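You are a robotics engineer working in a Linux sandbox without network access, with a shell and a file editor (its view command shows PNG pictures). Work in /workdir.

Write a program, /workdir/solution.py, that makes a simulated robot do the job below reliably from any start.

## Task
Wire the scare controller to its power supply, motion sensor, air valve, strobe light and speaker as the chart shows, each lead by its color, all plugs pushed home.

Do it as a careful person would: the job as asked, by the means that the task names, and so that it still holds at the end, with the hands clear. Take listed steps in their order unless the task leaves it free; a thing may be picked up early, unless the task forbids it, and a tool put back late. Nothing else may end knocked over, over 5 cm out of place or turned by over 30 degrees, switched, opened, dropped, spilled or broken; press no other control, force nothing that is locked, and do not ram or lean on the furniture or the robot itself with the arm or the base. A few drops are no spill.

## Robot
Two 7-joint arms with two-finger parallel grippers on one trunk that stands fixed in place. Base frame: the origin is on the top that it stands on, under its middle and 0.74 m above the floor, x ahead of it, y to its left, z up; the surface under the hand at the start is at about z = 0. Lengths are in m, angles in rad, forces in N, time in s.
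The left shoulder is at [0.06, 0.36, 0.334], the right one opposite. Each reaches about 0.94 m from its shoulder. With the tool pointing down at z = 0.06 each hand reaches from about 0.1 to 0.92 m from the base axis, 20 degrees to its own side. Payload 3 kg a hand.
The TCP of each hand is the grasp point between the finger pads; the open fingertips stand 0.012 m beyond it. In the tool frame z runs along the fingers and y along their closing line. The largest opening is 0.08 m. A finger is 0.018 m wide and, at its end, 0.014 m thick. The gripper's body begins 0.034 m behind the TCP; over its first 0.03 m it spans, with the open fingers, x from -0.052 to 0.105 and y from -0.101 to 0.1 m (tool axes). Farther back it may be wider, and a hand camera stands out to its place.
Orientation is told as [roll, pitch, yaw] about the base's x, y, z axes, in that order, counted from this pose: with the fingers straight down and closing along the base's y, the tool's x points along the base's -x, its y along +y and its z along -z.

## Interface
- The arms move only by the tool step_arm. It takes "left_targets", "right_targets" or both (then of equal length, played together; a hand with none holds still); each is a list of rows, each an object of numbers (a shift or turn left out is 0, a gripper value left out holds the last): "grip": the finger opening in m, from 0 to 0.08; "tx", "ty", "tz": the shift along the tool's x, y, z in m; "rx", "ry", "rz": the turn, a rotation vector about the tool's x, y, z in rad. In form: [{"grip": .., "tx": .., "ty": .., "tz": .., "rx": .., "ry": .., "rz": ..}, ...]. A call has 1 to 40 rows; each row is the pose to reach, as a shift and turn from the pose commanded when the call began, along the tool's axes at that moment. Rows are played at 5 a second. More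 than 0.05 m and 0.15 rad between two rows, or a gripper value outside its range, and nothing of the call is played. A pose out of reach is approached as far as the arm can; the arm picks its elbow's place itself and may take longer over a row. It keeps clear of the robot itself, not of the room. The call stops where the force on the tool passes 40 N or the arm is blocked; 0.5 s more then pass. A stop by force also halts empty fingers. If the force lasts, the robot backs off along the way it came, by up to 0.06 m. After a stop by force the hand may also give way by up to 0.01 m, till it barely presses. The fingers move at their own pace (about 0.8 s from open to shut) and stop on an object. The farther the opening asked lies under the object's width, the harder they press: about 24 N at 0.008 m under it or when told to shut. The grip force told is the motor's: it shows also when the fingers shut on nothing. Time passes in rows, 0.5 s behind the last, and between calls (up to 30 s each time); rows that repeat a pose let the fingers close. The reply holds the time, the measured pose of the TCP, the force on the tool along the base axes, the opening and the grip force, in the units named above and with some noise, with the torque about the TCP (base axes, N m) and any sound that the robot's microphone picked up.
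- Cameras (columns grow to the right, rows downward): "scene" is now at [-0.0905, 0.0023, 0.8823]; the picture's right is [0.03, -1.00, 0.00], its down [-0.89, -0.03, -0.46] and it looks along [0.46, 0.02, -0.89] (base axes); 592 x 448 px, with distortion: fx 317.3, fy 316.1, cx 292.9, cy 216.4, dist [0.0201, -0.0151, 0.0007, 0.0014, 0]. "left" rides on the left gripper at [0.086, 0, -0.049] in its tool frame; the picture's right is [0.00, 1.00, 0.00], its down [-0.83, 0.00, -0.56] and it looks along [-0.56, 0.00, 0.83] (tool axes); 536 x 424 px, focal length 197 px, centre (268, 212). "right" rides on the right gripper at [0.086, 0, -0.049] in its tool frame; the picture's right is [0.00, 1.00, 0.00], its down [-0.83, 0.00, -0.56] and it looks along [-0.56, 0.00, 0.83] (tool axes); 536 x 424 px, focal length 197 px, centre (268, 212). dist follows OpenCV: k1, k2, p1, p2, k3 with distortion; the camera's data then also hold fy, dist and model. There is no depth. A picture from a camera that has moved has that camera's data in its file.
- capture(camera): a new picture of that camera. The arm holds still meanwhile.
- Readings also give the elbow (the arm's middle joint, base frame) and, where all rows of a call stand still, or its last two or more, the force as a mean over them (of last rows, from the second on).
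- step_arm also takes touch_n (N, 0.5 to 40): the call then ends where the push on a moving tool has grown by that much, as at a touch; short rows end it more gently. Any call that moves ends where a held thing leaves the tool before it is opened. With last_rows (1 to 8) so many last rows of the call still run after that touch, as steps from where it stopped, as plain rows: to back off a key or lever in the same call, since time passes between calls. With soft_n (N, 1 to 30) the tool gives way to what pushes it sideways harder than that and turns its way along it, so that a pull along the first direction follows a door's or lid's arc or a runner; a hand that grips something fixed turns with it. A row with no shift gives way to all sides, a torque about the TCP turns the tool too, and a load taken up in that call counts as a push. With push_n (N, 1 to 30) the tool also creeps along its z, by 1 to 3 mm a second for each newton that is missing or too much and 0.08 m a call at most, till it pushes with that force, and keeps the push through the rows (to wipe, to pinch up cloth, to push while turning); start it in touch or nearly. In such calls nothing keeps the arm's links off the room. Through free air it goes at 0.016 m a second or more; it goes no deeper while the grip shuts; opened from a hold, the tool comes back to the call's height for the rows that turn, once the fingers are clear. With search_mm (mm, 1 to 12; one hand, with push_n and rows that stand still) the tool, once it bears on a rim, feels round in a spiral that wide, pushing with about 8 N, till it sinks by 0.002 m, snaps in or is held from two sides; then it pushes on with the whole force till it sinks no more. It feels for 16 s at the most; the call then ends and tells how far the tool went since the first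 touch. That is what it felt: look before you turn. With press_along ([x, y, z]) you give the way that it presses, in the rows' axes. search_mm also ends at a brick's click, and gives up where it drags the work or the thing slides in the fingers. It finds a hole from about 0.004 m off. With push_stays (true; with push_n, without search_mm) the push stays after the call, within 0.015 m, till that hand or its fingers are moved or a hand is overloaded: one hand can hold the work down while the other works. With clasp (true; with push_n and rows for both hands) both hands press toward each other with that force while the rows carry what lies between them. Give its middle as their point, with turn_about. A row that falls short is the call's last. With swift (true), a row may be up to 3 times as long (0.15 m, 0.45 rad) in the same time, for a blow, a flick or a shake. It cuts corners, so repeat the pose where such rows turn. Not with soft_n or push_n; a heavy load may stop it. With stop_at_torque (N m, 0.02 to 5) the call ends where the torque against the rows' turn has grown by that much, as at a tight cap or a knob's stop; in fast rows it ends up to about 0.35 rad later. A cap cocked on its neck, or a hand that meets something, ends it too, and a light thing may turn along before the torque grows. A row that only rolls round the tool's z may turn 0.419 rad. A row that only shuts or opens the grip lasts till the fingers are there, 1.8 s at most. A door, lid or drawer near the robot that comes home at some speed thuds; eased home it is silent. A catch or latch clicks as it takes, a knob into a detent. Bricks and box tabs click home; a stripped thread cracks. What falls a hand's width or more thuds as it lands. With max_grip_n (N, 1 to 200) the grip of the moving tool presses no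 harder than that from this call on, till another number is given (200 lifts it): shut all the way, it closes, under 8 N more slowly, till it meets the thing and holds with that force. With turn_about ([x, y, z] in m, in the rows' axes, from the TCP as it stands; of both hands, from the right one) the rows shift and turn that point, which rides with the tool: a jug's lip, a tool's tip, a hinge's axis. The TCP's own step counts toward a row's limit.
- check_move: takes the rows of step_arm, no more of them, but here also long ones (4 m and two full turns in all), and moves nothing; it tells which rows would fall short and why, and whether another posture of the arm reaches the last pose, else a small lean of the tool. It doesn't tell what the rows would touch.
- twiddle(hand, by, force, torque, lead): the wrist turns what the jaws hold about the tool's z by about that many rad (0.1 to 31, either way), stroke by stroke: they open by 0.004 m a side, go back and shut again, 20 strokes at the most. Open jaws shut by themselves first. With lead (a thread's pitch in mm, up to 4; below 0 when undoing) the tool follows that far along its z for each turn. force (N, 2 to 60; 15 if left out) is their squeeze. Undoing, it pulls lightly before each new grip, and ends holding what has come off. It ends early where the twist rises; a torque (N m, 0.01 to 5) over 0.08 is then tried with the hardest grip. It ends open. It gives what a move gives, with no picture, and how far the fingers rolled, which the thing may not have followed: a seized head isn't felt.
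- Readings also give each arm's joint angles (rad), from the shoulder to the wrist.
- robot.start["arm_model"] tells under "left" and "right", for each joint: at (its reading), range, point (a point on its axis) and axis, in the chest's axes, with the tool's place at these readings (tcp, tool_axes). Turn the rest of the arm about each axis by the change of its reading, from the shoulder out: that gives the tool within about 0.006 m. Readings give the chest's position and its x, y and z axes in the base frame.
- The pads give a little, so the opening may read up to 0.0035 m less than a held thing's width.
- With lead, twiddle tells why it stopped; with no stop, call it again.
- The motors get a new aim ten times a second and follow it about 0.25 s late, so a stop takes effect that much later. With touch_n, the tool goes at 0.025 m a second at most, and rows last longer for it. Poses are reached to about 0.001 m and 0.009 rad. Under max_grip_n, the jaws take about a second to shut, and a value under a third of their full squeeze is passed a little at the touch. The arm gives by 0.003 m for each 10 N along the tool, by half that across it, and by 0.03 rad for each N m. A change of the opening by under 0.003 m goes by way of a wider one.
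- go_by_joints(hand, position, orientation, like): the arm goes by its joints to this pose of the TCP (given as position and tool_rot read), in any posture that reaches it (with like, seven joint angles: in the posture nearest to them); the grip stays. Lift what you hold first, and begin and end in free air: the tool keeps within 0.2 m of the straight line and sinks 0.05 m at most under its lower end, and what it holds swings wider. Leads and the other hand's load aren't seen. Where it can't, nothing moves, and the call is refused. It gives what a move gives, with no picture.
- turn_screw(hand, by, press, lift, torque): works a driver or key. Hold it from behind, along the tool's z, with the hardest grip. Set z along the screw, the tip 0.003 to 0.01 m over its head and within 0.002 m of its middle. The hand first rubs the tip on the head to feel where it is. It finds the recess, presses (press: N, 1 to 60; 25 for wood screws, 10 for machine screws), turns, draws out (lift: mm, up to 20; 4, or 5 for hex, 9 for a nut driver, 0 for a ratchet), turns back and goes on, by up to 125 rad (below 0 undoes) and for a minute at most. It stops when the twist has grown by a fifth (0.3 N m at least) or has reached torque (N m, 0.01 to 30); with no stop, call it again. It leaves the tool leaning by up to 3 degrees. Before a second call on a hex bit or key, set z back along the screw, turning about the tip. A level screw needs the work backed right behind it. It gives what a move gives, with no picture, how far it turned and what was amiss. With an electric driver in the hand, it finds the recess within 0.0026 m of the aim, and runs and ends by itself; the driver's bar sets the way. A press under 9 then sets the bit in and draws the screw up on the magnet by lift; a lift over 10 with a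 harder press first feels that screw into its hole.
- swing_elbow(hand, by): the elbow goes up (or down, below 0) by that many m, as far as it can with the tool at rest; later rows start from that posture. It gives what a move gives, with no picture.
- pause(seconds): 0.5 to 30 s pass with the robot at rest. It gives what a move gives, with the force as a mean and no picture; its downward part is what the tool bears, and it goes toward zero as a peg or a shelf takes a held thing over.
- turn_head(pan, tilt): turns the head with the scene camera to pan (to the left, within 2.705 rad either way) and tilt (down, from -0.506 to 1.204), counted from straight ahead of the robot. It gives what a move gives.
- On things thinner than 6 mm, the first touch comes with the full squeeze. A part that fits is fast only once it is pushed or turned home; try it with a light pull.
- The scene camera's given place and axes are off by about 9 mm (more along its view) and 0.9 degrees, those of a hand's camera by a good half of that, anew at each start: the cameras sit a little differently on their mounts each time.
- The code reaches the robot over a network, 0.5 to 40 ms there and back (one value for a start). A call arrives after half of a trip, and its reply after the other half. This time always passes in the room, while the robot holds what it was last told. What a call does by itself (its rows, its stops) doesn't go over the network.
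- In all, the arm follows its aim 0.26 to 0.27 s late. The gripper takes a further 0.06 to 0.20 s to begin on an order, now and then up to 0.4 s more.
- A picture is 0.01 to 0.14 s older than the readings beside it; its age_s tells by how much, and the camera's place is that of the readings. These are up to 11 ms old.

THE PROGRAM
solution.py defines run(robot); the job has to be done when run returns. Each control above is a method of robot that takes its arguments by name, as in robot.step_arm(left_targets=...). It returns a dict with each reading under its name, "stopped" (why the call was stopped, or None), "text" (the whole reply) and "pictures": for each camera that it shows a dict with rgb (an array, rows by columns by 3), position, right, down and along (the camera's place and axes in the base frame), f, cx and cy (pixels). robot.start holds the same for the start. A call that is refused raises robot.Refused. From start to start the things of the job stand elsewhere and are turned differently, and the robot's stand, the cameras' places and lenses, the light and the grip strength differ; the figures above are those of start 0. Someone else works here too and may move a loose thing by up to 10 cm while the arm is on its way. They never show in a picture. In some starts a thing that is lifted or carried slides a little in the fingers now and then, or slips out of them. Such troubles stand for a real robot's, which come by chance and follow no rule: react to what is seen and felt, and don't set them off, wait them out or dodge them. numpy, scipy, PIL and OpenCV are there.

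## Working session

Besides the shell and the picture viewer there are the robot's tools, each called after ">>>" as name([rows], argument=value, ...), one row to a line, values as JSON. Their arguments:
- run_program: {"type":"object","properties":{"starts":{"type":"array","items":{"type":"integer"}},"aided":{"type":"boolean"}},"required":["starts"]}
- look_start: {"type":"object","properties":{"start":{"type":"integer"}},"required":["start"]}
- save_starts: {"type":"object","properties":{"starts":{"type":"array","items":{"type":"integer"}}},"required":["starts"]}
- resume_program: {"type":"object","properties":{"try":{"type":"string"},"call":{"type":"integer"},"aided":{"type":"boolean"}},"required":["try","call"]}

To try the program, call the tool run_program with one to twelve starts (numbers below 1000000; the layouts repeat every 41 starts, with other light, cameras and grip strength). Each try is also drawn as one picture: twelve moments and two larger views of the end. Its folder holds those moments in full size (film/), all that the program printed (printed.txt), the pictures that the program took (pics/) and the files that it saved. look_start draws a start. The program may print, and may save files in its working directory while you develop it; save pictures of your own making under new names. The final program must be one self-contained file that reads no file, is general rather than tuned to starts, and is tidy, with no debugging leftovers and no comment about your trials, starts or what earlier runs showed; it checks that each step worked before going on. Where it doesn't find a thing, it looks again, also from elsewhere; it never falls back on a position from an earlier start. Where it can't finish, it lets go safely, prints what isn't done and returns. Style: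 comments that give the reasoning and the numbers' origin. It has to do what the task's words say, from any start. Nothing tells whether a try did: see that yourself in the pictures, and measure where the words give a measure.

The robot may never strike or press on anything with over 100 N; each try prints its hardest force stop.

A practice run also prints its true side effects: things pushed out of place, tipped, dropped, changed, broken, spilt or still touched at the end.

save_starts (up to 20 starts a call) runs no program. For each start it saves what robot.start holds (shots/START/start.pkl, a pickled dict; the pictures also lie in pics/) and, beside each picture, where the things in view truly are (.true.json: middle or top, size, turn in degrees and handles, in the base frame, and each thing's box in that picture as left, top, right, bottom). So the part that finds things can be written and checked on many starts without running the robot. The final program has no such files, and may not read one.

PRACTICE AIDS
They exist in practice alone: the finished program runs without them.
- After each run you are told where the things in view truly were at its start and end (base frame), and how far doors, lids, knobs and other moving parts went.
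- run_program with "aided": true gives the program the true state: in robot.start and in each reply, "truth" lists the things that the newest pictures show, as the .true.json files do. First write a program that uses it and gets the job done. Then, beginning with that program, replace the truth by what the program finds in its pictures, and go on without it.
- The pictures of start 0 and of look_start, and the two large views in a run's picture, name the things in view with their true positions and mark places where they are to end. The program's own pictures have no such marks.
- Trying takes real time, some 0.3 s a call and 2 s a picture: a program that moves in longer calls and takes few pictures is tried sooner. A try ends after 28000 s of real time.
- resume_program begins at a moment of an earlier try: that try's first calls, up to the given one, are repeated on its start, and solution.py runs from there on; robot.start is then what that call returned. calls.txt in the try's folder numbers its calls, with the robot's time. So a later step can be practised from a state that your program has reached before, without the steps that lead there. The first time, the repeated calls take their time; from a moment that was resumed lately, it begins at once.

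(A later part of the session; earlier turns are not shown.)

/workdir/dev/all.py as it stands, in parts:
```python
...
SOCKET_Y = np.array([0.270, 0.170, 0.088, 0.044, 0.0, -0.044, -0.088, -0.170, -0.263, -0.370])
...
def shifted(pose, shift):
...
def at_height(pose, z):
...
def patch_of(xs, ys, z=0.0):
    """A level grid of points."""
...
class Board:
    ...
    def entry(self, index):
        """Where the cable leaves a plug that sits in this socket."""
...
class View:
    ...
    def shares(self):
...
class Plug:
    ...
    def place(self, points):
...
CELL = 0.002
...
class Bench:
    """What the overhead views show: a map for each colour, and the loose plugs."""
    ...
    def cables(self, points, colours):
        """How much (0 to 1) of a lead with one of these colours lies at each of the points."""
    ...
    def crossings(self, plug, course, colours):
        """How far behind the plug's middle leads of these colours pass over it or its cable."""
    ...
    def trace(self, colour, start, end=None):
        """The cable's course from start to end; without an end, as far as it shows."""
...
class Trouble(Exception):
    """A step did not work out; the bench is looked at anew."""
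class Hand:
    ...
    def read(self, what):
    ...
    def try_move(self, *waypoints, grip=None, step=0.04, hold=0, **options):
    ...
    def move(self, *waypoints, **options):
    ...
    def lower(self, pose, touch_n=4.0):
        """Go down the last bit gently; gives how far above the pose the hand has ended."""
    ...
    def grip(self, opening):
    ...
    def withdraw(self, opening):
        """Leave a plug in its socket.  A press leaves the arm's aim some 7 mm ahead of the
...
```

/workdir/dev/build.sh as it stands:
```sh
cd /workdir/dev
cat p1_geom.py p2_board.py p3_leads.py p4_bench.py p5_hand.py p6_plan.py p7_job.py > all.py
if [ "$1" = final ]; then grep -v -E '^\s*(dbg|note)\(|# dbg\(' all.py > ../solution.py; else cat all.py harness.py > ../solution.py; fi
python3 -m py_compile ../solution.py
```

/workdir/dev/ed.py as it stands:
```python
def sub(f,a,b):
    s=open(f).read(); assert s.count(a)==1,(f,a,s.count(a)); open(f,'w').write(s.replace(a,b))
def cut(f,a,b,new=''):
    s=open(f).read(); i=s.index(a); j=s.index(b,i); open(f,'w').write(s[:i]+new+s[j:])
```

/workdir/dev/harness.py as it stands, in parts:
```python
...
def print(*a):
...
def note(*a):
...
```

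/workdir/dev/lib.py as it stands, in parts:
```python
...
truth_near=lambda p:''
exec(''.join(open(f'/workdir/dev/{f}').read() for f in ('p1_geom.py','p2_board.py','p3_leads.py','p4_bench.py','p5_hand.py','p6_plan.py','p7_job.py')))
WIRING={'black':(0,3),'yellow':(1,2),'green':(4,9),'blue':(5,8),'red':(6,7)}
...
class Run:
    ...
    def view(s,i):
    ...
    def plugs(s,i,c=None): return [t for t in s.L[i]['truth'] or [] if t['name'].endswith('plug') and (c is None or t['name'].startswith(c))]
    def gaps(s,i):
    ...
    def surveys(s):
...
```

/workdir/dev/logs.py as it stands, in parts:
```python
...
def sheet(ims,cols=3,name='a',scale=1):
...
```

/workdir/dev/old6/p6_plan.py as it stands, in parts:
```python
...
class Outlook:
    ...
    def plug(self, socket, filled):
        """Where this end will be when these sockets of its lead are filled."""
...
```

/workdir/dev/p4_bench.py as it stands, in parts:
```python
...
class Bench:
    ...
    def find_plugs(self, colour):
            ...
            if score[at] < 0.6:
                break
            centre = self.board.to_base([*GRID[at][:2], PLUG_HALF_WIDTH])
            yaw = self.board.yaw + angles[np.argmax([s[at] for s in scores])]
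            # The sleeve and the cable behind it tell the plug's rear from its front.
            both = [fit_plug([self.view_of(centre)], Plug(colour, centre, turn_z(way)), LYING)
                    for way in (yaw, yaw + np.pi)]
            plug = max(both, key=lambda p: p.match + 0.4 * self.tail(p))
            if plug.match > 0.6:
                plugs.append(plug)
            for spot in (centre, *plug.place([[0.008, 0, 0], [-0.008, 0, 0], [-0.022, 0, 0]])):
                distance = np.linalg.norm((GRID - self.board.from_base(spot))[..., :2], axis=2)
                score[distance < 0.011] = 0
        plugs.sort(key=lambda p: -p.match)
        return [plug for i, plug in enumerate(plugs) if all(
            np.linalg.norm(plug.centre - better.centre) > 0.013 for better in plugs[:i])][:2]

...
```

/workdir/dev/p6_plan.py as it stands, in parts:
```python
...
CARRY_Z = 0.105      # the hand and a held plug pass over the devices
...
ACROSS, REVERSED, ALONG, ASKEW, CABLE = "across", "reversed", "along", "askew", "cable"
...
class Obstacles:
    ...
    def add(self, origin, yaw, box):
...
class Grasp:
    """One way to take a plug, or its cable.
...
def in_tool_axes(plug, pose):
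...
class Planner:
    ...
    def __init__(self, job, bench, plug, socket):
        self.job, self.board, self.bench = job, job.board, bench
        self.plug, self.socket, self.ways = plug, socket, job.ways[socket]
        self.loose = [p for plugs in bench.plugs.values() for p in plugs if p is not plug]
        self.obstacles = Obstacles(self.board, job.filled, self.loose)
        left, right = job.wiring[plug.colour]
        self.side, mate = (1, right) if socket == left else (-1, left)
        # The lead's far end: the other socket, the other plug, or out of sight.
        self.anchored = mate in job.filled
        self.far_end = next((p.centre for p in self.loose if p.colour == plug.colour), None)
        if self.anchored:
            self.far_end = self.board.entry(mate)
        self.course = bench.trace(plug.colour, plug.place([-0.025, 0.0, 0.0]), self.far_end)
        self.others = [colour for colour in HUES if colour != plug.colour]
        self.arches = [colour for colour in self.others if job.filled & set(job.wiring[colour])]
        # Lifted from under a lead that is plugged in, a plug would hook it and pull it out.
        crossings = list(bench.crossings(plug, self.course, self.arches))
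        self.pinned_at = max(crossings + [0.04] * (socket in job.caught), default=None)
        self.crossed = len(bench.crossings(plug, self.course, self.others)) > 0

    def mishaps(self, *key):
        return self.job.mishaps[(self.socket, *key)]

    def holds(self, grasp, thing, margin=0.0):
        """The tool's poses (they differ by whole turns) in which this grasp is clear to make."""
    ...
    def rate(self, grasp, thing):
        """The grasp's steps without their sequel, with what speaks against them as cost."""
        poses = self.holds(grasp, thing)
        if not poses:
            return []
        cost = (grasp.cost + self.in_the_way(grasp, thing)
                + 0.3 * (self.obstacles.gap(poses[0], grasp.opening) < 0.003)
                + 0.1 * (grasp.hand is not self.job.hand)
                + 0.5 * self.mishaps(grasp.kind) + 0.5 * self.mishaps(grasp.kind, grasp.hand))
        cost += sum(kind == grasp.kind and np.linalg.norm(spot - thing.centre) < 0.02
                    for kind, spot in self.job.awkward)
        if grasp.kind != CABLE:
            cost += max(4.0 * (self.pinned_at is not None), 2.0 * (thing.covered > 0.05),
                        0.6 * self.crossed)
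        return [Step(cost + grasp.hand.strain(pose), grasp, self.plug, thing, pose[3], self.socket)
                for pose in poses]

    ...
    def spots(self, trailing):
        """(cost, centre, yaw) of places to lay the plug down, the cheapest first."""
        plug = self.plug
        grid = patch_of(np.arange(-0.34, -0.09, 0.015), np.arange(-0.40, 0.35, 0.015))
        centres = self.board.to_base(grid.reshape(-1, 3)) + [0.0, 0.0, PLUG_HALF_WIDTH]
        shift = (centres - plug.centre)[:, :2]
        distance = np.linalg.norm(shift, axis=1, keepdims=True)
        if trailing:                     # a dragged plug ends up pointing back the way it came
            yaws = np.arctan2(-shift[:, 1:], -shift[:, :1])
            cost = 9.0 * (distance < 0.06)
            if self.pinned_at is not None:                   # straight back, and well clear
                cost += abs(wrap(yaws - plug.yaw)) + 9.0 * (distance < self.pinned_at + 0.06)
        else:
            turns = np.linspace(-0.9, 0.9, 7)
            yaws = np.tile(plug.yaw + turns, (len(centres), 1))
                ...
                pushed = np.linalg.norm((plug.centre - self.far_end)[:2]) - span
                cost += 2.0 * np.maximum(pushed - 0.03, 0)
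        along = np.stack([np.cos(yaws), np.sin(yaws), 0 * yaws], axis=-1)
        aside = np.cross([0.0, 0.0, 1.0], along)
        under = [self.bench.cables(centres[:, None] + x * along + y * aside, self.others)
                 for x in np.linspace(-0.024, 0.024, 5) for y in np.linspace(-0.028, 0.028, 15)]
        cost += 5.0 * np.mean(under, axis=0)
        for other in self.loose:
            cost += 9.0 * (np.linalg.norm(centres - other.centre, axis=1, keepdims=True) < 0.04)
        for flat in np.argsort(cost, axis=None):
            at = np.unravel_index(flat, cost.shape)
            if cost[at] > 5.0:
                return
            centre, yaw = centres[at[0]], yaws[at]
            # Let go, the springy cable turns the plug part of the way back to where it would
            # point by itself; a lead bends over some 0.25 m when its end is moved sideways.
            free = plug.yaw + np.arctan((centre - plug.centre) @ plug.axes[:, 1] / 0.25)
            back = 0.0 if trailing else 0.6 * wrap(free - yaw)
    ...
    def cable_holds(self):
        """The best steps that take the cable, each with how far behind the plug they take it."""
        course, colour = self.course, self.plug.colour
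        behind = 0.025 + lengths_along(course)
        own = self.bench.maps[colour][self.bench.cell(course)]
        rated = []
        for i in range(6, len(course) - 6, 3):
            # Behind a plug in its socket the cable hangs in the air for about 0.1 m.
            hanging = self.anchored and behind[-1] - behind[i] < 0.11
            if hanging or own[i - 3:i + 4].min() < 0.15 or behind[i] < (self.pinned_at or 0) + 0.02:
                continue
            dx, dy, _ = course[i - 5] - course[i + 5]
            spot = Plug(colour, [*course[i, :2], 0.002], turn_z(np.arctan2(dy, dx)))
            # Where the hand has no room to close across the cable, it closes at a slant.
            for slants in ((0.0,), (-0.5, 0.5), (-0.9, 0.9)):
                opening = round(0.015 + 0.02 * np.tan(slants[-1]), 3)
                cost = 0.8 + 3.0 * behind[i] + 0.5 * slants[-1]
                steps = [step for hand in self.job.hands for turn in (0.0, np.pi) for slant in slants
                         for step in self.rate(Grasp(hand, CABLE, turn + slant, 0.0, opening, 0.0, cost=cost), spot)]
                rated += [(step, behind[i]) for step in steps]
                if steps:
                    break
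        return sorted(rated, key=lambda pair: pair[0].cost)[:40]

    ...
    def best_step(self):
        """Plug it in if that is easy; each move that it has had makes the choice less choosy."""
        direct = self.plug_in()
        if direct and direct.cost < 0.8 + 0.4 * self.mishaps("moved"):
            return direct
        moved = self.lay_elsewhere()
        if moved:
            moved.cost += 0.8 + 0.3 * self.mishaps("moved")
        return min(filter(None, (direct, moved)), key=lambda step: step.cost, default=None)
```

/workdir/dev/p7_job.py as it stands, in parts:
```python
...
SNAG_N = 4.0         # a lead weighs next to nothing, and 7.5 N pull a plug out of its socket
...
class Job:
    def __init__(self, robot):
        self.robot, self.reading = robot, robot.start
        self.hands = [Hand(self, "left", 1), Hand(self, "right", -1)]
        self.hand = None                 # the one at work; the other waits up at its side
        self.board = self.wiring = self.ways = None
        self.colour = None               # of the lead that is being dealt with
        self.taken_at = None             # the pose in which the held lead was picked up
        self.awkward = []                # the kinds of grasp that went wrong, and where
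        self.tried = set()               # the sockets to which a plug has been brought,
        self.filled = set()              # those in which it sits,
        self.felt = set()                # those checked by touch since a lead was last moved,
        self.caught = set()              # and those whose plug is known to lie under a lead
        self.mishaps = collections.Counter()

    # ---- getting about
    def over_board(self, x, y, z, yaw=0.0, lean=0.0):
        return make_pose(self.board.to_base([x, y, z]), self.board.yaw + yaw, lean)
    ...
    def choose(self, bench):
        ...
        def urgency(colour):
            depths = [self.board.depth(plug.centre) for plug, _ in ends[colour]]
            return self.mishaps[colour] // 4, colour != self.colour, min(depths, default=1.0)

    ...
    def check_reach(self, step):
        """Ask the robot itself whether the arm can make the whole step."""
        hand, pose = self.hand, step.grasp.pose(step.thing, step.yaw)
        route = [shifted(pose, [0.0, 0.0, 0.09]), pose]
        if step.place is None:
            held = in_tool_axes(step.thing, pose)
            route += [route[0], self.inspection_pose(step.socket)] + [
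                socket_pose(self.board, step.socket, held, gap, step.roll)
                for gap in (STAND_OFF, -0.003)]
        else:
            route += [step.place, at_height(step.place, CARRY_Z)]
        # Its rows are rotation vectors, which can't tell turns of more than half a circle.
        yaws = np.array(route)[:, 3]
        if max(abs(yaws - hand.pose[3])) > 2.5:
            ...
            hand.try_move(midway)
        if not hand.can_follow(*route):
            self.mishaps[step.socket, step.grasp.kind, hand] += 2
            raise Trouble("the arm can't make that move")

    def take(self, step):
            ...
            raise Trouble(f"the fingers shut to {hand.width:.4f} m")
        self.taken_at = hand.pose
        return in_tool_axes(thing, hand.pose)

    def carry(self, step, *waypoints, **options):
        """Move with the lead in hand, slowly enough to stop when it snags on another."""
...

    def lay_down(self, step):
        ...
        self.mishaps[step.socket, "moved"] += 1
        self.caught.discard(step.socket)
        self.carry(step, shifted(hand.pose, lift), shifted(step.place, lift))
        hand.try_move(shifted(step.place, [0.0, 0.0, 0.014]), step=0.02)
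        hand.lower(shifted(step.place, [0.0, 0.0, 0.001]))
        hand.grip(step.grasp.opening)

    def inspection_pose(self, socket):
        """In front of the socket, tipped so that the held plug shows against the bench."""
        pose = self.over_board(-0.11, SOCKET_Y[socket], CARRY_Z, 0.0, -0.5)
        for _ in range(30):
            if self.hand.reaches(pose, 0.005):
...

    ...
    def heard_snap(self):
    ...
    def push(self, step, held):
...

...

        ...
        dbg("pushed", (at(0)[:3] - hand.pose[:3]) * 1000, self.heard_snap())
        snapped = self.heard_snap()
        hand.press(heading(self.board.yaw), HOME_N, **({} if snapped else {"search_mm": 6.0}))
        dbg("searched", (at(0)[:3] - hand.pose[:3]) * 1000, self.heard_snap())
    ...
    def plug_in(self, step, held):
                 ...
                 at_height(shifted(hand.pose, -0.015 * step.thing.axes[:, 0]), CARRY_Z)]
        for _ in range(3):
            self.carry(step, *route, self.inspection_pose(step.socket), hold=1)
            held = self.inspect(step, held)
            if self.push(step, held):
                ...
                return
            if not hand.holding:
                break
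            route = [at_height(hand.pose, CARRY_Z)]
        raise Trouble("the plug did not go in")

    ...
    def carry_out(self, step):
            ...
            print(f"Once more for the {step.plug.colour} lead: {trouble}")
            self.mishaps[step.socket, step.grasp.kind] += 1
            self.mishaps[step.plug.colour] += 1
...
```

```bash
cd /workdir/runs; awk '/== step 389.3/,/== step 520.2/' 019_start22/log.txt | grep -v -E 'ELBOW|option' | cut -c1-220 | head -60; echo; cat 01[89]_*/log.txt | grep '^held' | sed 's/^held \[[^]]*\] //' | awk '{print}' | python3 -c "
import sys,re,numpy as np
R=[]
for l in sys.stdin:
    m=re.findall(r'ERR \[([^\]]*)\] tilt (\d+)/(\d+)',l)
    if len(m)<2: continue
    mm=float(re.search(r'm(\d\.\d+)',l).group(1))
    R.append([*map(float,m[0][0].split()),int(m[0][2])-int(m[0][1]),*map(float,m[1][0].split()),int(m[1][2])-int(m[1][1]),mm])
R=np.array(R); np.set_printoptions(suppress=True,precision=2,linewidth=200)
print(len(R)); print('prior sd',R[:,:4].std(0),'seen sd',R[:,4:8].std(0))
print(R[(abs(R[:,6])>2)|(abs(R[:,2])>2)])
"
```

```text
== step 389.3 black 3 across l in 0.95
Grasp(hand=<<run_path>.Hand object at 0x7f9858bf1a90>, kind='across', turn=0.0, lean=0.35, opening=0.028, low=0.0015, offset=(0.0, 0.0), cost=0.08999999999999997) -1.7859950392303867 -0.0
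    #202 l t=396.5 [0.2831, -0.4458, 0.1065] [-0.001, -0.346, -1.784] F [-0.2, -0.1, -0.2] w 0.0276    
    #203 picture 51 left
aim 1 [ 0.2844 -0.4432  0.0077] [-102.6476    1.1493] m0.89 c0.00 ERR [-1.8  0.   0.7] tilt 90/89 yaw 169.0
    #204 l t=398.0 [0.2848, -0.4409, 0.0473] [0.0, -0.354, -1.794] F [1.7, -0.3, -0.3] w 0.0276    
    #205 picture 52 left
aim 2 [ 0.2842 -0.4446  0.0052] [-102.6364    8.9426] m0.89 c0.00 ERR [-0.7  0.1 -1.7] tilt 90/81 yaw 169.0
    #206 l t=398.9 [0.285, -0.4416, 0.0341] [0.0, -0.356, -1.794] F [0.7, -0.8, 0.3] w 0.0276    
    #207 l t=401.5 [0.2847, -0.441, 0.015] [-0.002, -0.347, -1.792] F [0.1, 0.0, 0.3] w 0.0276 {'touch_n': 3.0}   
    #208 l t=402.7 [0.285, -0.4409, 0.0147] [-0.002, -0.347, -1.787] F [0.1, 0.3, -0.7] w 0.0133    
    #209 l t=427.9 [0.3407, 0.0879, 0.1058] [0.002, 0.501, -0.003] F [0.7, -0.3, -1.7] w 0.0133 {'touch_n': 4.0}   
    #210 picture 53 left
held [-0.0009  0.      0.0085] 10.939463096123532 prior ERR [-0.4 -0.1 -0.5] tilt 41/130 yaw 0.0 seen ERR [-5.6 -0.8 -2.6] tilt 41/121 yaw 0.0 m0.91 c0.00
    #211 l t=432.6 [0.3993, 0.089, 0.0528] [0.002, -0.052, 0.004] F [-0.3, 0.1, -0.4] w 0.0133 {'touch_n': 4.0}   
    #212 l t=433.3 [0.4094, 0.0892, 0.0514] [0.002, -0.05, 0.004] F [-0.1, -0.9, 0.2] w 0.0133    
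    #213 l t=434.1 [0.4196, 0.0893, 0.0522] [0.002, -0.051, -0.005] F [-0.1, 0.3, 0.0] w 0.0133    
    #214 l t=435.8 [0.4261, 0.0886, 0.0528] [0.002, -0.051, -0.005] F [-2.3, 0.0, 0.7] w 0.0133 {'touch_n': 5.0} stopped in row 6 (left hand): the force on the tool changed by as much as was asked; the commanded pose now
pushed [13.1116  0.1413 -0.4611] False
    #215 l t=445.1 [0.4305, 0.0892, 0.0577] [0.002, -0.005, -0.005] F [-1.9, -0.7, -0.6] w 0.0133 {'push_n': 20.0, 'search_mm': 6.0} stopped in row 5 (left hand): it sank and bears again, or is held from two sides; the c
searched [ 8.7116 -0.4587 -5.3611] False
== missed [ 9. -0. -5.]
    #216 l t=446.4 [0.415, 0.088, 0.0575] [0.002, -0.005, -0.005] F [-0.3, -0.5, 0.0] w 0.0133    
    #217 l t=452.1 [0.3395, 0.0893, 0.1049] [-0.005, 0.501, -0.002] F [-0.4, -0.1, -0.3] w 0.0133 {'touch_n': 4.0}   
    #218 picture 54 left
held [ 0.0042 -0.0011  0.0105] 1.8487721053497312 prior ERR [-4.9  0.3 -2.1] tilt 42/121 yaw 0.0 seen ERR [-5.9 -0.5 -1. ] tilt 42/124 yaw 0.0 m0.93 c0.00
    #219 l t=456.9 [0.3996, 0.0898, 0.051] [0.002, -0.092, 0.002] F [-0.8, 0.4, -0.7] w 0.0133 {'touch_n': 4.0}   
    #220 l t=457.7 [0.4096, 0.0898, 0.0515] [0.002, -0.092, -0.007] F [1.3, -0.2, 0.3] w 0.0133    
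    #221 l t=458.4 [0.419, 0.088, 0.0515] [0.002, -0.101, 0.002] F [-0.3, 0.1, 0.7] w 0.0133    
    #222 l t=459.9 [0.4254, 0.089, 0.0521] [0.002, -0.101, 0.002] F [-2.4, 0.4, 0.8] w 0.0133 {'touch_n': 5.0} stopped in row 5 (left hand): the force on the tool changed by as much as was asked; the commanded pose now l
pushed [14.4275  0.2477 -0.5977] False
    #223 l t=468.2 [0.4308, 0.0897, 0.0562] [-0.009, -0.052, -0.014] F [-1.1, 0.4, -0.3] w 0.0133 {'push_n': 20.0, 'search_mm': 6.0} stopped in row 5 (left hand): it sank and bears again, or is held from two sides; the c
searched [ 9.0275 -0.4523 -4.6977] False
== missed [ 9. -0. -5.]
    #224 l t=469.5 [0.4156, 0.0892, 0.0551] [-0.009, -0.051, -0.014] F [1.0, 0.3, -0.3] w 0.0133    
    #225 l t=475.3 [0.3392, 0.0894, 0.1047] [-0.003, 0.499, -0.002] F [-0.1, -0.1, -0.5] w 0.0133 {'touch_n': 4.0}   
    #226 picture 55 left
held [ 0.0052 -0.0009  0.0091] 5.393252881881895 prior ERR [-6.   0.4 -1.3] tilt 44/124 yaw 0.0 seen ERR [-7.2 -0.1 -0.3] tilt 44/126 yaw 0.0 m0.93 c0.00
>> Once more for the black lead: the plug has tipped too far in the fingers
    #227 l t=500.6 [0.2846, -0.4409, 0.027] [-0.004, -0.347, -1.782] F [-0.1, -0.1, -0.4] w 0.0133 {'touch_n': 12.0}   
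    #228 l t=502.6 [0.2863, -0.4407, 0.0167] [-0.004, -0.347, -1.782] F [-0.5, -0.1, -0.3] w 0.0133 {'touch_n': 4.0}   
    #229 l t=503.6 [0.2853, -0.4408, 0.017] [-0.004, -0.347, -1.782] F [0.2, 0.4, 0.2] w 0.0214    
    #230 l t=505.5 [0.2841, -0.4404, 0.2194] [-0.004, -0.347, -1.782] F [0.2, 0.5, 0.1] w 0.0214    
    #231 l t=507.9 [0.4203, -0.175, 0.2197] [0.005, 0.594, 0.004] F [-0.6, -0.2, 0.0] w 0.0214    J [0.564, 0.689, 0.384, 1.408, 0.218, 1.466, 0.85]
    #232 l t=509.1 [0.4197, -0.1751, 0.2206] [-0.003, 0.593, -0.003] F [-0.3, 0.3, -0.2] w 0.08    
    #233 picture 56 left
    #234 l t=511.9 [0.4208, 0.1722, 0.2183] [-0.003, 0.593, -0.003] F [0.1, -0.1, 0.2] w 0.08    
    #235 picture 57 left
    #236 l t=516.5 [0.5, 0.3313, 0.5515] [0.0, 0.0, 0.003] F [0.1, 0.7, -0.2] w 0.08    J [0.059, -0.339, 0.005, 1.866, 0.002, 1.613, 0.066]
    #237 r t=518.2 [0.4196, -0.0598, 0.3] [0.0, -0.001, 0.0] F [0.0, 0.1, 0.2] w 0.0797    J [0.675, -0.199, 0.019, 2.382, 0.003, 0.956, 0.693]
    #238 r t=520.2 [0.3769, -0.019, 0.1394] [-0.003, 0.595, 0.0] F [-0.2, 0.4, -1.2] w 0.0797    
    #239 picture 58 right
== step 520.2 black 0 across r in 0.76

245
prior sd [7.11 5.18 1.7  6.52] seen sd [6.15 5.06 3.98 5.49]
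[[  -3.9     0.1     2.9    64.     -2.8     0.5     2.2    78.      0.98]
 [-110.7   -81.1   -24.2    42.    -95.4   -79.    -61.6    59.      0.  ]
 [   0.1     0.5    -2.1    86.      1.1     0.2    -0.2    95.      0.97]
 [  -0.      0.5     5.1    88.     -1.5     0.8     0.3    89.      0.96]
 [  -0.4    -0.1    -0.5    89.     -5.6    -0.8    -2.6    80.      0.91]
 [  -4.9     0.3    -2.1    79.     -5.9    -0.5    -1.     82.      0.93]
 [   2.1     0.1    -3.7    82.      3.4    -0.3    -1.2    88.      0.97]]
```

```bash
cd /workdir/dev; cat > t37.py <<'E'
from lib import *
r=Run(sys.argv[1]); ims=[]; col=sys.argv[3]
for i in eval(sys.argv[2]):
    v=r.view(i); s=np.s_[120:400,148:388]
    a=np.clip(v.rgb*1.3,0,255).astype(np.uint8); b=np.dstack([np.uint8(v.shares[col]*255)]*3); b[v.blind>0,2]=120
    for im in (a,b): ims.append(cv2.resize(im[s],None,fx=1.25,fy=1.25,interpolation=cv2.INTER_NEAREST))
sheet(ims,6)
E
python3 t37.py 019_start22 '[51,52,53]' black
```

```text
(no output)
```

View /workdir/tmp/a.png

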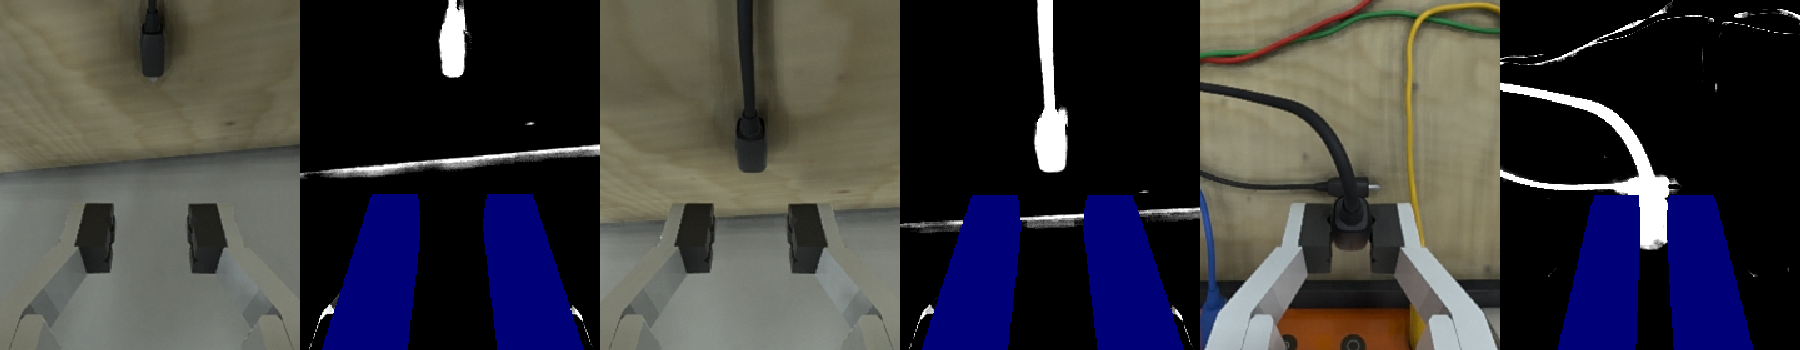

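```bash
cd /workdir/runs; awk '/== step 351.3/,/== step 401.4/' 019_start14/log.txt | grep -v -E 'ELBOW|option|picture' | cut -c1-260 | sed -n '10,22p'; echo ---; awk '/== step 1023.7/,/Not done/' 019_start14/log.txt | grep -E 'touch_n|==|>>' | cut -c1-200 | head -50
```

```text
    #210 r t=374.0 [0.341, 0.0074, 0.1043] [0.009, 0.492, 0.002] F [-0.1, 0.6, 0.4] w 0.0118 {'touch_n': 4.0}   
held [-0.0007  0.0025  0.0128] 15.97318435439951 prior ERR [-0.   0.5  5.1] tilt 46/134 yaw -82.0 seen ERR [-1.5  0.8  0.3] tilt 46/135 yaw -82.0 m0.96 c0.00
    #212 r t=378.1 [0.3914, 0.0072, 0.0581] [-0.004, -0.291, -0.004] F [0.1, 0.4, -0.4] w 0.0118 {'touch_n': 4.0}   
    #213 r t=378.9 [0.4028, 0.0067, 0.0591] [-0.003, -0.291, 0.002] F [-0.1, 0.4, -0.2] w 0.0118    
    #214 r t=379.6 [0.4122, 0.0065, 0.0589] [0.005, -0.292, 0.002] F [0.1, -0.5, 0.1] w 0.0117    
    #215 r t=381.5 [0.423, 0.0081, 0.0594] [0.005, -0.291, -0.005] F [0.1, -0.1, 0.4] w 0.0001 {'touch_n': 5.0} stopped in row 7 (right hand): the held thing left the tool; the commanded pose is now the measured one  
pushed [ 9.7873 -0.7613 -0.5199] False
    #216 r t=388.3 [0.4388, 0.0051, 0.0595] [-0.009, -0.291, 0.002] F [-0.1, 0.3, 0.1] w 0.0001 {'push_n': 20.0, 'search_mm': 6.0} stopped in row 5 (right hand): the force on the tool passed its limit at 40 N (the readings are from after the the right tool wen
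searched [-6.0127  2.2387 -0.6199] False
== missed [-6.  2. -1.]
    #217 r t=389.6 [0.423, 0.0051, 0.0596] [-0.009, -0.291, 0.003] F [0.0, -0.3, 0.0] w 0.0001    
>> Once more for the red lead: the plug did not go in
    #218 r t=391.2 [0.4232, 0.0033, 0.2196] [-0.01, -0.291, 0.002] F [-0.2, -0.1, -0.2] w 0.0001    
---
== step 1023.7 yellow 2 cable r move 5.83
    #563 r t=1032.8 [0.341, -0.0536, 0.0124] [0.0, 0.0, -0.344] F [-0.4, 0.2, 0.0] w 0.0259 {'touch_n': 3.0} stopped in row 11 (right hand): the force on the tool changed by as much as was asked; the 
    #565 r t=1039.0 [0.2757, -0.011, 0.0291] [0.0, -0.007, -0.49] F [1.9, -1.0, -0.2] w 0.0021 {'touch_n': 4.0} stopped in row 6 (right hand): the force on the tool changed by as much as was asked; th
>> Once more for the yellow lead: it snagged on something
    #566 r t=1043.1 [0.3399, -0.0544, 0.0277] [-0.004, 0.005, -0.344] F [0.4, 0.4, -0.6] w 0.0021 {'touch_n': 12.0}   
    #567 r t=1045.5 [0.34, -0.0535, 0.0127] [-0.004, 0.005, -0.344] F [0.6, 0.3, -0.6] w 0.0021 {'touch_n': 4.0}   
== step 1061.0 yellow 2 cable r move 6.61
    #585 r t=1069.8 [0.3222, -0.0329, 0.0126] [-0.002, 0.0, -0.374] F [-0.4, 0.2, 1.7] w 0.026 {'touch_n': 3.0} stopped in row 10 (right hand): the force on the tool changed by as much as was asked; t
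    #587 r t=1075.1 [0.2765, 0.01, 0.0306] [0.002, -0.002, -0.539] F [2.2, -1.7, -0.7] w 0.0022 {'touch_n': 4.0} stopped in row 6 (right hand): the force on the tool changed by as much as was asked; t
>> Once more for the yellow lead: it snagged on something
    #588 r t=1078.6 [0.3217, -0.0324, 0.0261] [-0.005, 0.005, -0.381] F [0.7, -0.4, -1.2] w 0.0022 {'touch_n': 12.0}   
    #589 r t=1080.7 [0.3219, -0.0313, 0.0135] [-0.005, 0.005, -0.379] F [0.2, -0.3, 0.4] w 0.0022 {'touch_n': 4.0}   
== step 1093.3 yellow 2 cable r move 6.8
    #605 r t=1101.7 [0.3405, -0.0432, 0.0124] [0.006, 0.002, -0.382] F [0.9, -0.3, -0.5] w 0.0153 {'touch_n': 3.0} stopped in row 10 (right hand): the force on the tool changed by as much as was asked
    #607 r t=1107.4 [0.2752, 0.0014, 0.0317] [0.005, 0.0, -0.431] F [2.7, -0.2, -0.2] w 0.0022 {'touch_n': 4.0} stopped in row 6 (right hand): the force on the tool changed by as much as was asked; th
>> Once more for the yellow lead: it snagged on something
    #608 r t=1111.6 [0.3402, -0.0448, 0.0251] [0.003, 0.002, -0.386] F [0.7, 0.5, -0.8] w 0.0022 {'touch_n': 12.0}   
    #609 r t=1113.7 [0.3401, -0.0442, 0.013] [0.005, 0.002, -0.386] F [-1.4, 0.5, -0.8] w 0.0022 {'touch_n': 4.0}   
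== step 1129.5 yellow 2 across r in 5.09
    #627 r t=1138.8 [0.393, -0.0672, 0.0209] [-0.002, -0.258, -0.361] F [1.2, 1.1, 3.3] w 0.0283 {'touch_n': 3.0}   
>> Once more for the yellow lead: the fingers shut to 0.0026 m
== step 1156.3 yellow 2 askew r move 8.99
    #646 r t=1165.7 [0.4003, -0.0689, 0.0164] [-0.007, -0.332, -0.105] F [0.5, -0.9, 0.3] w 0.0334 {'touch_n': 3.0}   
    #648 r t=1168.8 [0.3997, -0.0682, 0.0416] [-0.005, -0.332, -0.105] F [0.6, 0.0, -0.3] w 0.0131 {'touch_n': 4.0} stopped in row 2 (right hand): the force on the tool changed by as much as was asked
>> Once more for the yellow lead: it snagged on something
    #649 r t=1170.2 [0.4015, -0.07, 0.0297] [-0.007, -0.332, -0.105] F [0.5, -0.1, -0.1] w 0.0131 {'touch_n': 12.0}   
    #650 r t=1172.3 [0.4006, -0.0694, 0.0176] [-0.007, -0.332, -0.105] F [0.1, 1.3, -0.4] w 0.0131 {'touch_n': 4.0}   
== step 1185.7 yellow 2 across r in 6.33
    #666 r t=1195.1 [0.4042, -0.0707, 0.0199] [0.002, -0.349, -0.263] F [0.3, 0.1, 0.2] w 0.0238 {'touch_n': 3.0}   
    #668 r t=1198.1 [0.4022, -0.0703, 0.0468] [0.002, -0.349, -0.263] F [-0.6, -0.4, -0.8] w 0.0131 {'touch_n': 4.0} stopped in row 2 (right hand): the force on the tool changed by as much as was aske
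>> Once more for the yellow lead: it snagged on something
    #669 r t=1199.5 [0.4045, -0.07, 0.034] [0.002, -0.349, -0.263] F [0.1, 0.2, -0.1] w 0.0131 {'touch_n': 12.0}   
    #670 r t=1201.7 [0.4045, -0.0707, 0.0218] [0.002, -0.349, -0.265] F [0.1, 0.9, -0.3] w 0.0131 {'touch_n': 4.0}   
== step 1218.4 yellow 2 across r in 7.83
    #688 r t=1227.8 [0.4037, -0.0708, 0.0205] [0.002, -0.354, -0.31] F [0.6, -0.8, 1.1] w 0.0278 {'touch_n': 3.0}   
    #690 r t=1230.8 [0.4018, -0.0712, 0.0481] [0.004, -0.356, -0.31] F [0.1, 0.1, -0.3] w 0.0134 {'touch_n': 4.0} stopped in row 3 (right hand): the force on the tool changed by as much as was asked; 
>> Once more for the yellow lead: it snagged on something
    #691 r t=1232.3 [0.4042, -0.0703, 0.0351] [0.0, -0.347, -0.308] F [0.9, 0.4, -0.1] w 0.0134 {'touch_n': 12.0}   
    #692 r t=1234.6 [0.404, -0.0704, 0.0226] [0.0, -0.347, -0.308] F [-0.2, 0.1, 0.3] w 0.0134 {'touch_n': 4.0} stopped in row 8 (right hand): the force on the tool changed by as much as was asked; th
>> Not done: the black plug for socket 1 from the left has not been pressed home.
```

```bash
cd /workdir/dev; cat > e1.py <<'E'
from ed import *
P,J='p6_plan.py','p7_job.py'
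# caught counts only where a plugged lead is near
sub(P,'''        self.pinned_at = max(crossings + [0.04] * (socket in job.caught), default=None)
''','''        around = plug.place(patch_of(np.arange(-0.08, 0.04, CELL), np.arange(-0.04, 0.04, CELL)))
        if socket in job.caught and bench.cables(around, self.arches).mean() > 0.005:
            crossings.append(0.04)
        self.pinned_at = max(crossings, default=None)
''')
sub(P,'''                + 0.5 * self.mishaps(grasp.kind) + 0.5 * self.mishaps(grasp.kind, grasp.hand))
        cost += sum(kind == grasp.kind and np.linalg.norm(spot - thing.centre) < 0.02
                    for kind, spot in self.job.awkward)
''','''                + 0.5 * self.failures[grasp.kind] + self.failures[grasp.kind, grasp.hand])
        cost += sum(kind == grasp.kind and np.linalg.norm(spot - thing.centre) < 0.02
                    for kind, spot in self.job.awkward)
''')
sub(P,'''    def mishaps(self, *key):
        return self.job.mishaps[(self.socket, *key)]

''','')
sub(P,'''        self.plug, self.socket, self.ways = plug, socket, job.ways[socket]
''','''        self.plug, self.socket, self.ways = plug, socket, job.ways[socket]
        self.failures, self.moves = job.failures[socket], job.mishaps[socket, "moved"]
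''')
sub(P,'0.4 * self.mishaps("moved")','0.4 * self.moves')
sub(P,'0.3 * self.mishaps("moved")','0.3 * self.moves')
sub(P,'''            cost += 9.0 * (np.linalg.norm(centres - other.centre, axis=1, keepdims=True) < 0.04)
''','''            cost += 9.0 * near(other.centre, 0.04)
        for kind, spot in self.job.awkward:
            cost += 0.6 * (kind == ACROSS) * near(spot, 0.06)
''')
sub(P,'''        shift = (centres - plug.centre)[:, :2]
''','''
        def near(point, reach):
            return np.linalg.norm(centres - point, axis=1, keepdims=True) < reach

        shift = (centres - plug.centre)[:, :2]
''')
sub(J,'''        self.mishaps = collections.Counter()
''','''        self.mishaps = collections.Counter()
        # For each socket, the grasps that have failed on its plug where that lies now.
        self.failures = collections.defaultdict(collections.Counter)
''')
sub(J,'self.mishaps[colour] // 4','self.mishaps[colour] // 7')
sub(J,'self.mishaps[step.socket, step.grasp.kind, hand] += 2','self.failures[step.socket][step.grasp.kind, hand] += 1')
sub(J,'self.mishaps[step.socket, step.grasp.kind] += 1','self.failures[step.socket][step.grasp.kind] += 1')
sub(J,'''        self.taken_at = hand.pose
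        return in_tool_axes(thing, hand.pose)
''','''        held = in_tool_axes(thing, hand.pose)
        # Turning between the pads, a plug may wedge against the board: the hand gives way.
        force = hand.read("ft_force")
        if np.linalg.norm(force[:2]) > SNAG_N:
            note("wedged", force)
            hand.try_move(shifted(hand.pose, 0.001 * np.r_[np.clip(force[:2], -15, 15), 2.0]))
        self.taken_at = hand.pose
        return held
''')
cut(J,'    def carry(self, step','    def inspection_pose','''    def try_carry(self, step, *waypoints, **options):
        """Move with the lead in hand, slowly enough to stop when it snags on another; tells
        whether it got through.  A lead that keeps snagging is in the end drawn a little harder,
        even if that loosens a plug, which is then pressed home again."""
        limit = SNAG_N + np.clip(2.0 * self.mishaps[step.socket, "snag"] - 2.0, 0.0, 6.0)
        if self.hand.try_move(*waypoints, step=0.02, touch_n=float(limit), **options):
            return True
        if "force on the tool" not in (self.reading["stopped"] or ""):
            raise Trouble(self.reading["stopped"] or "a pose is out of reach")
        return False

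    def carry(self, step, *waypoints, **options):
        if not self.try_carry(step, *waypoints, **options):
            self.caught.add(step.socket)
            self.mishaps[step.socket, "snag"] += 1
            raise Trouble("it snagged on something")

    def lay_down(self, step):
        hand, lift = self.hand, step.grasp.lift
        self.mishaps[step.socket, "moved"] += 1
        self.caught.discard(step.socket)
        if step.grasp.kind != CABLE:
            self.carry(step, shifted(hand.pose, lift), shifted(step.place, lift))
        elif not self.try_carry(step, shifted(hand.pose, lift), shifted(step.place, lift)):
            # Going low, the fingers may have run into a lead that hangs: they step over it.
            note("step over")
            height = hand.pose[2] + 0.03
            back = shifted(hand.pose, 0.1 * (self.taken_at - hand.pose)[:3] * [1, 1, 0])
            hand.move(back)
            self.carry(step, at_height(back, height), at_height(step.place, height))
        hand.try_move(shifted(step.place, [0.0, 0.0, 0.014]), step=0.02)
        hand.lower(shifted(step.place, [0.0, 0.0, 0.001]))
        hand.grip(step.grasp.opening)
        del self.failures[step.socket]

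''')
sub(J,'''    def inspection_pose(self, socket):
        """In front of the socket, tipped so that the held plug shows against the bench."""
        pose = self.over_board(-0.11, SOCKET_Y[socket], CARRY_Z, 0.0, -0.5)
''','''    def inspection_pose(self, socket, attempt=0):
        """In front of the socket, tipped so that the held plug shows against the bench.  What
        lies there may blur its outline, so each further attempt has another background."""
        y = SOCKET_Y[socket] - 0.035 * attempt * np.copysign(1.0, SOCKET_Y[socket] + 0.01)
        pose = self.over_board(-0.11 - 0.015 * attempt, y, CARRY_Z, 0.0, -0.5)
''')
sub(J,'''        for _ in range(3):
            self.carry(step, *route, self.inspection_pose(step.socket), hold=1)
''','''        for attempt in range(3):
            self.carry(step, *route, self.inspection_pose(step.socket, attempt), hold=1)
''')
sub(J,'''        snapped = self.heard_snap()
''','''        if not hand.holding:
            raise Trouble("the plug has slipped from the fingers")
        snapped = self.heard_snap()
''')
sub(J,'''                self.caught.discard(step.socket)
                hand.withdraw(0.026)
''','''                self.caught.discard(step.socket)
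                del self.failures[step.socket]
                hand.withdraw(0.026)
''')
E
python3 e1.py; grep -n "mishaps\|failures" p6_plan.py; grep -n "def sweep" -A6 p6_plan.py
```

```text
158:        self.failures, self.moves = job.failures[socket], job.mishaps[socket, "moved"]
216:                + 0.5 * self.failures[grasp.kind] + self.failures[grasp.kind, grasp.hand])
354:    def sweep(self, start, end):
355-        """The cost of leads that hang from their sockets in the way of fingers going low."""
356-        points = np.linspace(start, end, 12)[:, None, None] + patch_of(*[np.arange(-5, 6) * 0.004] * 2)
357-        hanging = self.bench.cables(points, self.arches) * (self.board.depth(points) < 0.14)
358-        return 1.5 * min(1.0, 30 * hanging.mean())
359-
360-    def way_is_clear(self, step, place):
```

```bash
cd /workdir/dev; sed -i 's/del self.failures\[step.socket\]/self.failures[step.socket].clear()/' p7_job.py; awk '/== step 470.3/,/== step 541.7/' ../runs/019_start23/log.txt | grep -E 'option|==|picture' | cut -c1-200; python3 t33.py 019_start23:9,10,11,17 | cut -c1-100
```

```text
== step 470.3 black 3 cable r move 2.55
    #253 picture 62 right
    #255 picture 63 right
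    #266 picture 64 right
    #268 picture 65 right
option black 3 [0.4231 0.2419 0.007 ] -136 m0.77 c0.52 pinned None False None
option red 6 [0.4202 0.2485 0.0069] 44 m0.86 c0.00 pinned None False (2.49, 'cable', 'right', array([0.1961, 0.2388, 0.012 , 0.0433, 0.    , 0.    ]))
option red 7 [0.313 0.025 0.007] -47 m0.87 c0.00 pinned None False (2.91, 'along', 'right', array([0.2106, 0.0002, 0.0215, 0.7524, 0.09  , 0.    ]))
    #270 picture 66 right
option red 6 [0.4198 0.2484 0.0071] 44 m0.92 c0.00 pinned None False (2.48, 'cable', 'right', array([0.1997, 0.2391, 0.012 , 0.0423, 0.    , 0.    ]))
option red 7 [0.313 0.025 0.007] -47 m0.87 c0.00 pinned None False (2.91, 'along', 'right', array([0.2106, 0.0002, 0.0215, 0.7524, 0.09  , 0.    ]))
== step 507.7 red 6 cable r move 2.48
    #273 picture 67 right
    #275 picture 68 right
    #286 picture 69 right
    #288 picture 70 right
option red 6 [0.324  0.1893 0.007 ] -43 m0.85 c0.00 pinned None False (1.72, 'along', 'right', array([0.32  , 0.2736, 0.0219, 1.1181, 0.09  , 0.    ]))
option red 7 [0.2704 0.13   0.007 ] -28 m0.86 c0.00 pinned None False (2.05, 'across', 'right', None)
    #290 picture 71 right
option red 6 [0.3253 0.1886 0.007 ] -44 m0.88 c0.00 pinned None False (1.71, 'along', 'right', array([0.335 , 0.2736, 0.0219, 1.1065, 0.09  , 0.    ]))
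option red 7 [0.2715 0.1294 0.007 ] -28 m0.90 c0.00 pinned None False (2.0, 'across', 'right', None)
== step 541.7 red 6 along r move 1.71
019_start23 21 [(12, 13), (16, 17), (20, 21), (25, 26), (31, 32), (36, 37), (42, 43), (46, 47), (52,
```

View /workdir/tmp/a.png

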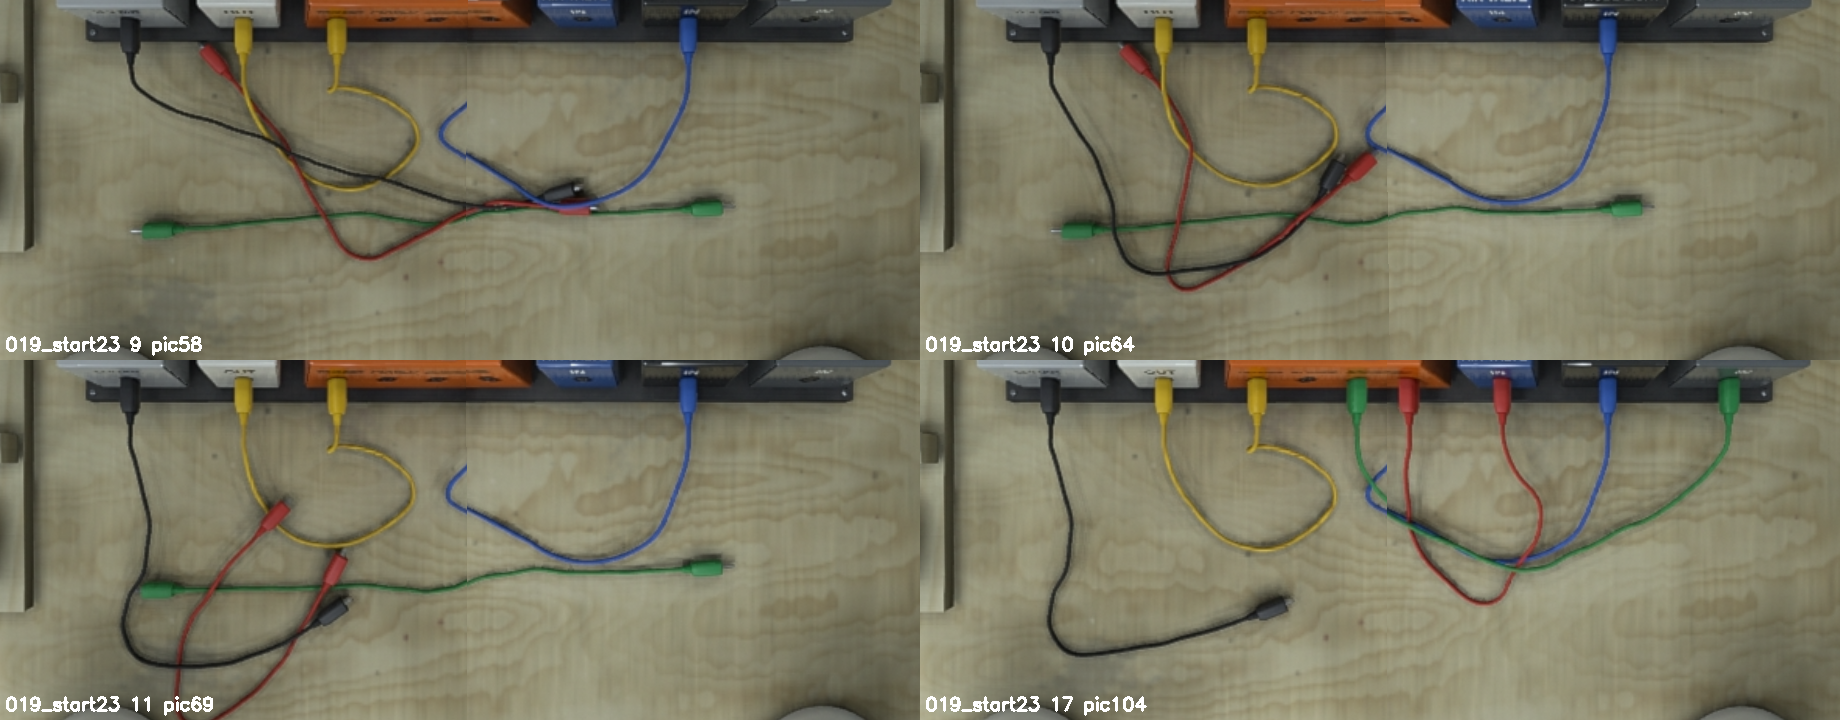

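```bash
cd /workdir/dev; cat > e2.py <<'E'
from ed import *
P,B='p6_plan.py','p4_bench.py'
sub(B,'''            if plug.match > 0.6:
''','''            if plug.match > 0.6 and plug.covered < 0.45:     # else it is another plug's shadow
''')
sub(B,'plugs.sort(key=lambda p: -p.match)','plugs.sort(key=lambda p: 0.5 * p.covered - p.match)')
cut(P,'            # Where the hand has no room to close across the cable','                rated += [(step, behind[i])','''            # A lead that runs under or beside this one would be taken along with it.
            strip = spot.place(patch_of(np.arange(-0.026, 0.027, CELL), (-0.004, 0.0, 0.004)))
            cost = 0.8 + 3.0 * behind[i] + 3.0 * self.bench.cables(strip, self.others).mean()
            # Where the hand has no room to close across the cable, it closes at a slant.
            for slant in (0.0, 0.5, 0.9):
                opening = round(0.015 + 0.02 * np.tan(slant), 3)
                grasps = [Grasp(hand, CABLE, turn, 0.0, opening, 0.0, cost=cost + 0.5 * slant)
                          for hand in self.job.hands
                          for turn in {slant, -slant, np.pi + slant, np.pi - slant}]
                steps = [step for grasp in grasps for step in self.rate(grasp, spot)]
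''')
E
python3 e2.py; bash build.sh; python3 t29.py "[10]" 019_start23; python3 t29.py "[3,22]" 019_start14
```

```text
    option red 6 [0.4202 0.2485 0.0069] 44 m0.86 c0.00 pinned None False (2.52, 'cable', 'right', array([0.1962, 0.2388, 0.012 , 0.0432, 0.    , 0.    ]))
    option red 7 [0.313 0.025 0.007] -47 m0.87 c0.00 pinned None False (2.91, 'along', 'right', array([0.2106, 0.0002, 0.0215, 0.7524, 0.09  , 0.    ]))
019_start23 10 [0, 1, 2, 5, 8] t 2.2 1.3 ('red', 6, 'cable', 'right', False)
    option yellow 2 [ 0.4122 -0.0882  0.007 ] -41 m0.82 c0.00 pinned None False (1.89, 'askew', 'left', array([ 0.258 , -0.0471,  0.0173, -0.7102,  0.33  ,  0.    ]))
019_start14 3 [1] t 2.0 0.6 ('yellow', 2, 'askew', 'left', False)
    option yellow 2 [ 0.3885 -0.0982  0.007 ] -38 m0.76 c0.00 pinned 0.019000000000000038 True (3.4, 'cable', 'right', array([ 0.206 ,  0.0216,  0.012 , -0.581 ,  0.    ,  0.    ]))
019_start14 22 [1, 4, 5, 6, 7, 8, 9] t 1.7 0.8 ('yellow', 2, 'cable', 'right', False)
```

```bash
cd /workdir/dev; cat > t38.py <<'E'
from lib import *
R=Run(sys.argv[1]); S=R.surveys(); job=R.job; n=int(sys.argv[2]); col=sys.argv[3]
i,j=S[2*n:2*n+2]; job.filled=set({**R.gaps(i),**R.gaps(j)})
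V=[R.view(i),R.view(j)]; b=Bench(V,job.board)
print([(p.centre,p.match,p.covered) for p in b.plugs[col]], [t['centre'] for t in R.plugs(i,col)+R.plugs(j,col)])
ims=[np.uint8(b.maps[col][::-1,::-1]*255)]
for v in V: ims+= [v.rgb, np.uint8(v.shares[col]*255)]
c=b.trace(col,job.board.entry(WIRING[col][0])); print(len(c),c[-1])
sheet(ims[1:]+ims[:1],3)
E
python3 t38.py 019_start23 10 black
```

```text
[(array([0.3095, 0.0498, 0.0071]), np.float64(0.7523495187456313), 0.0)] [[0.436, 0.315, 0.042], [0.306, 0.053, 0.007], [0.436, 0.315, 0.042], [0.306, 0.053, 0.007]]
258 [ 0.3134 -0.04    0.006 ]
```

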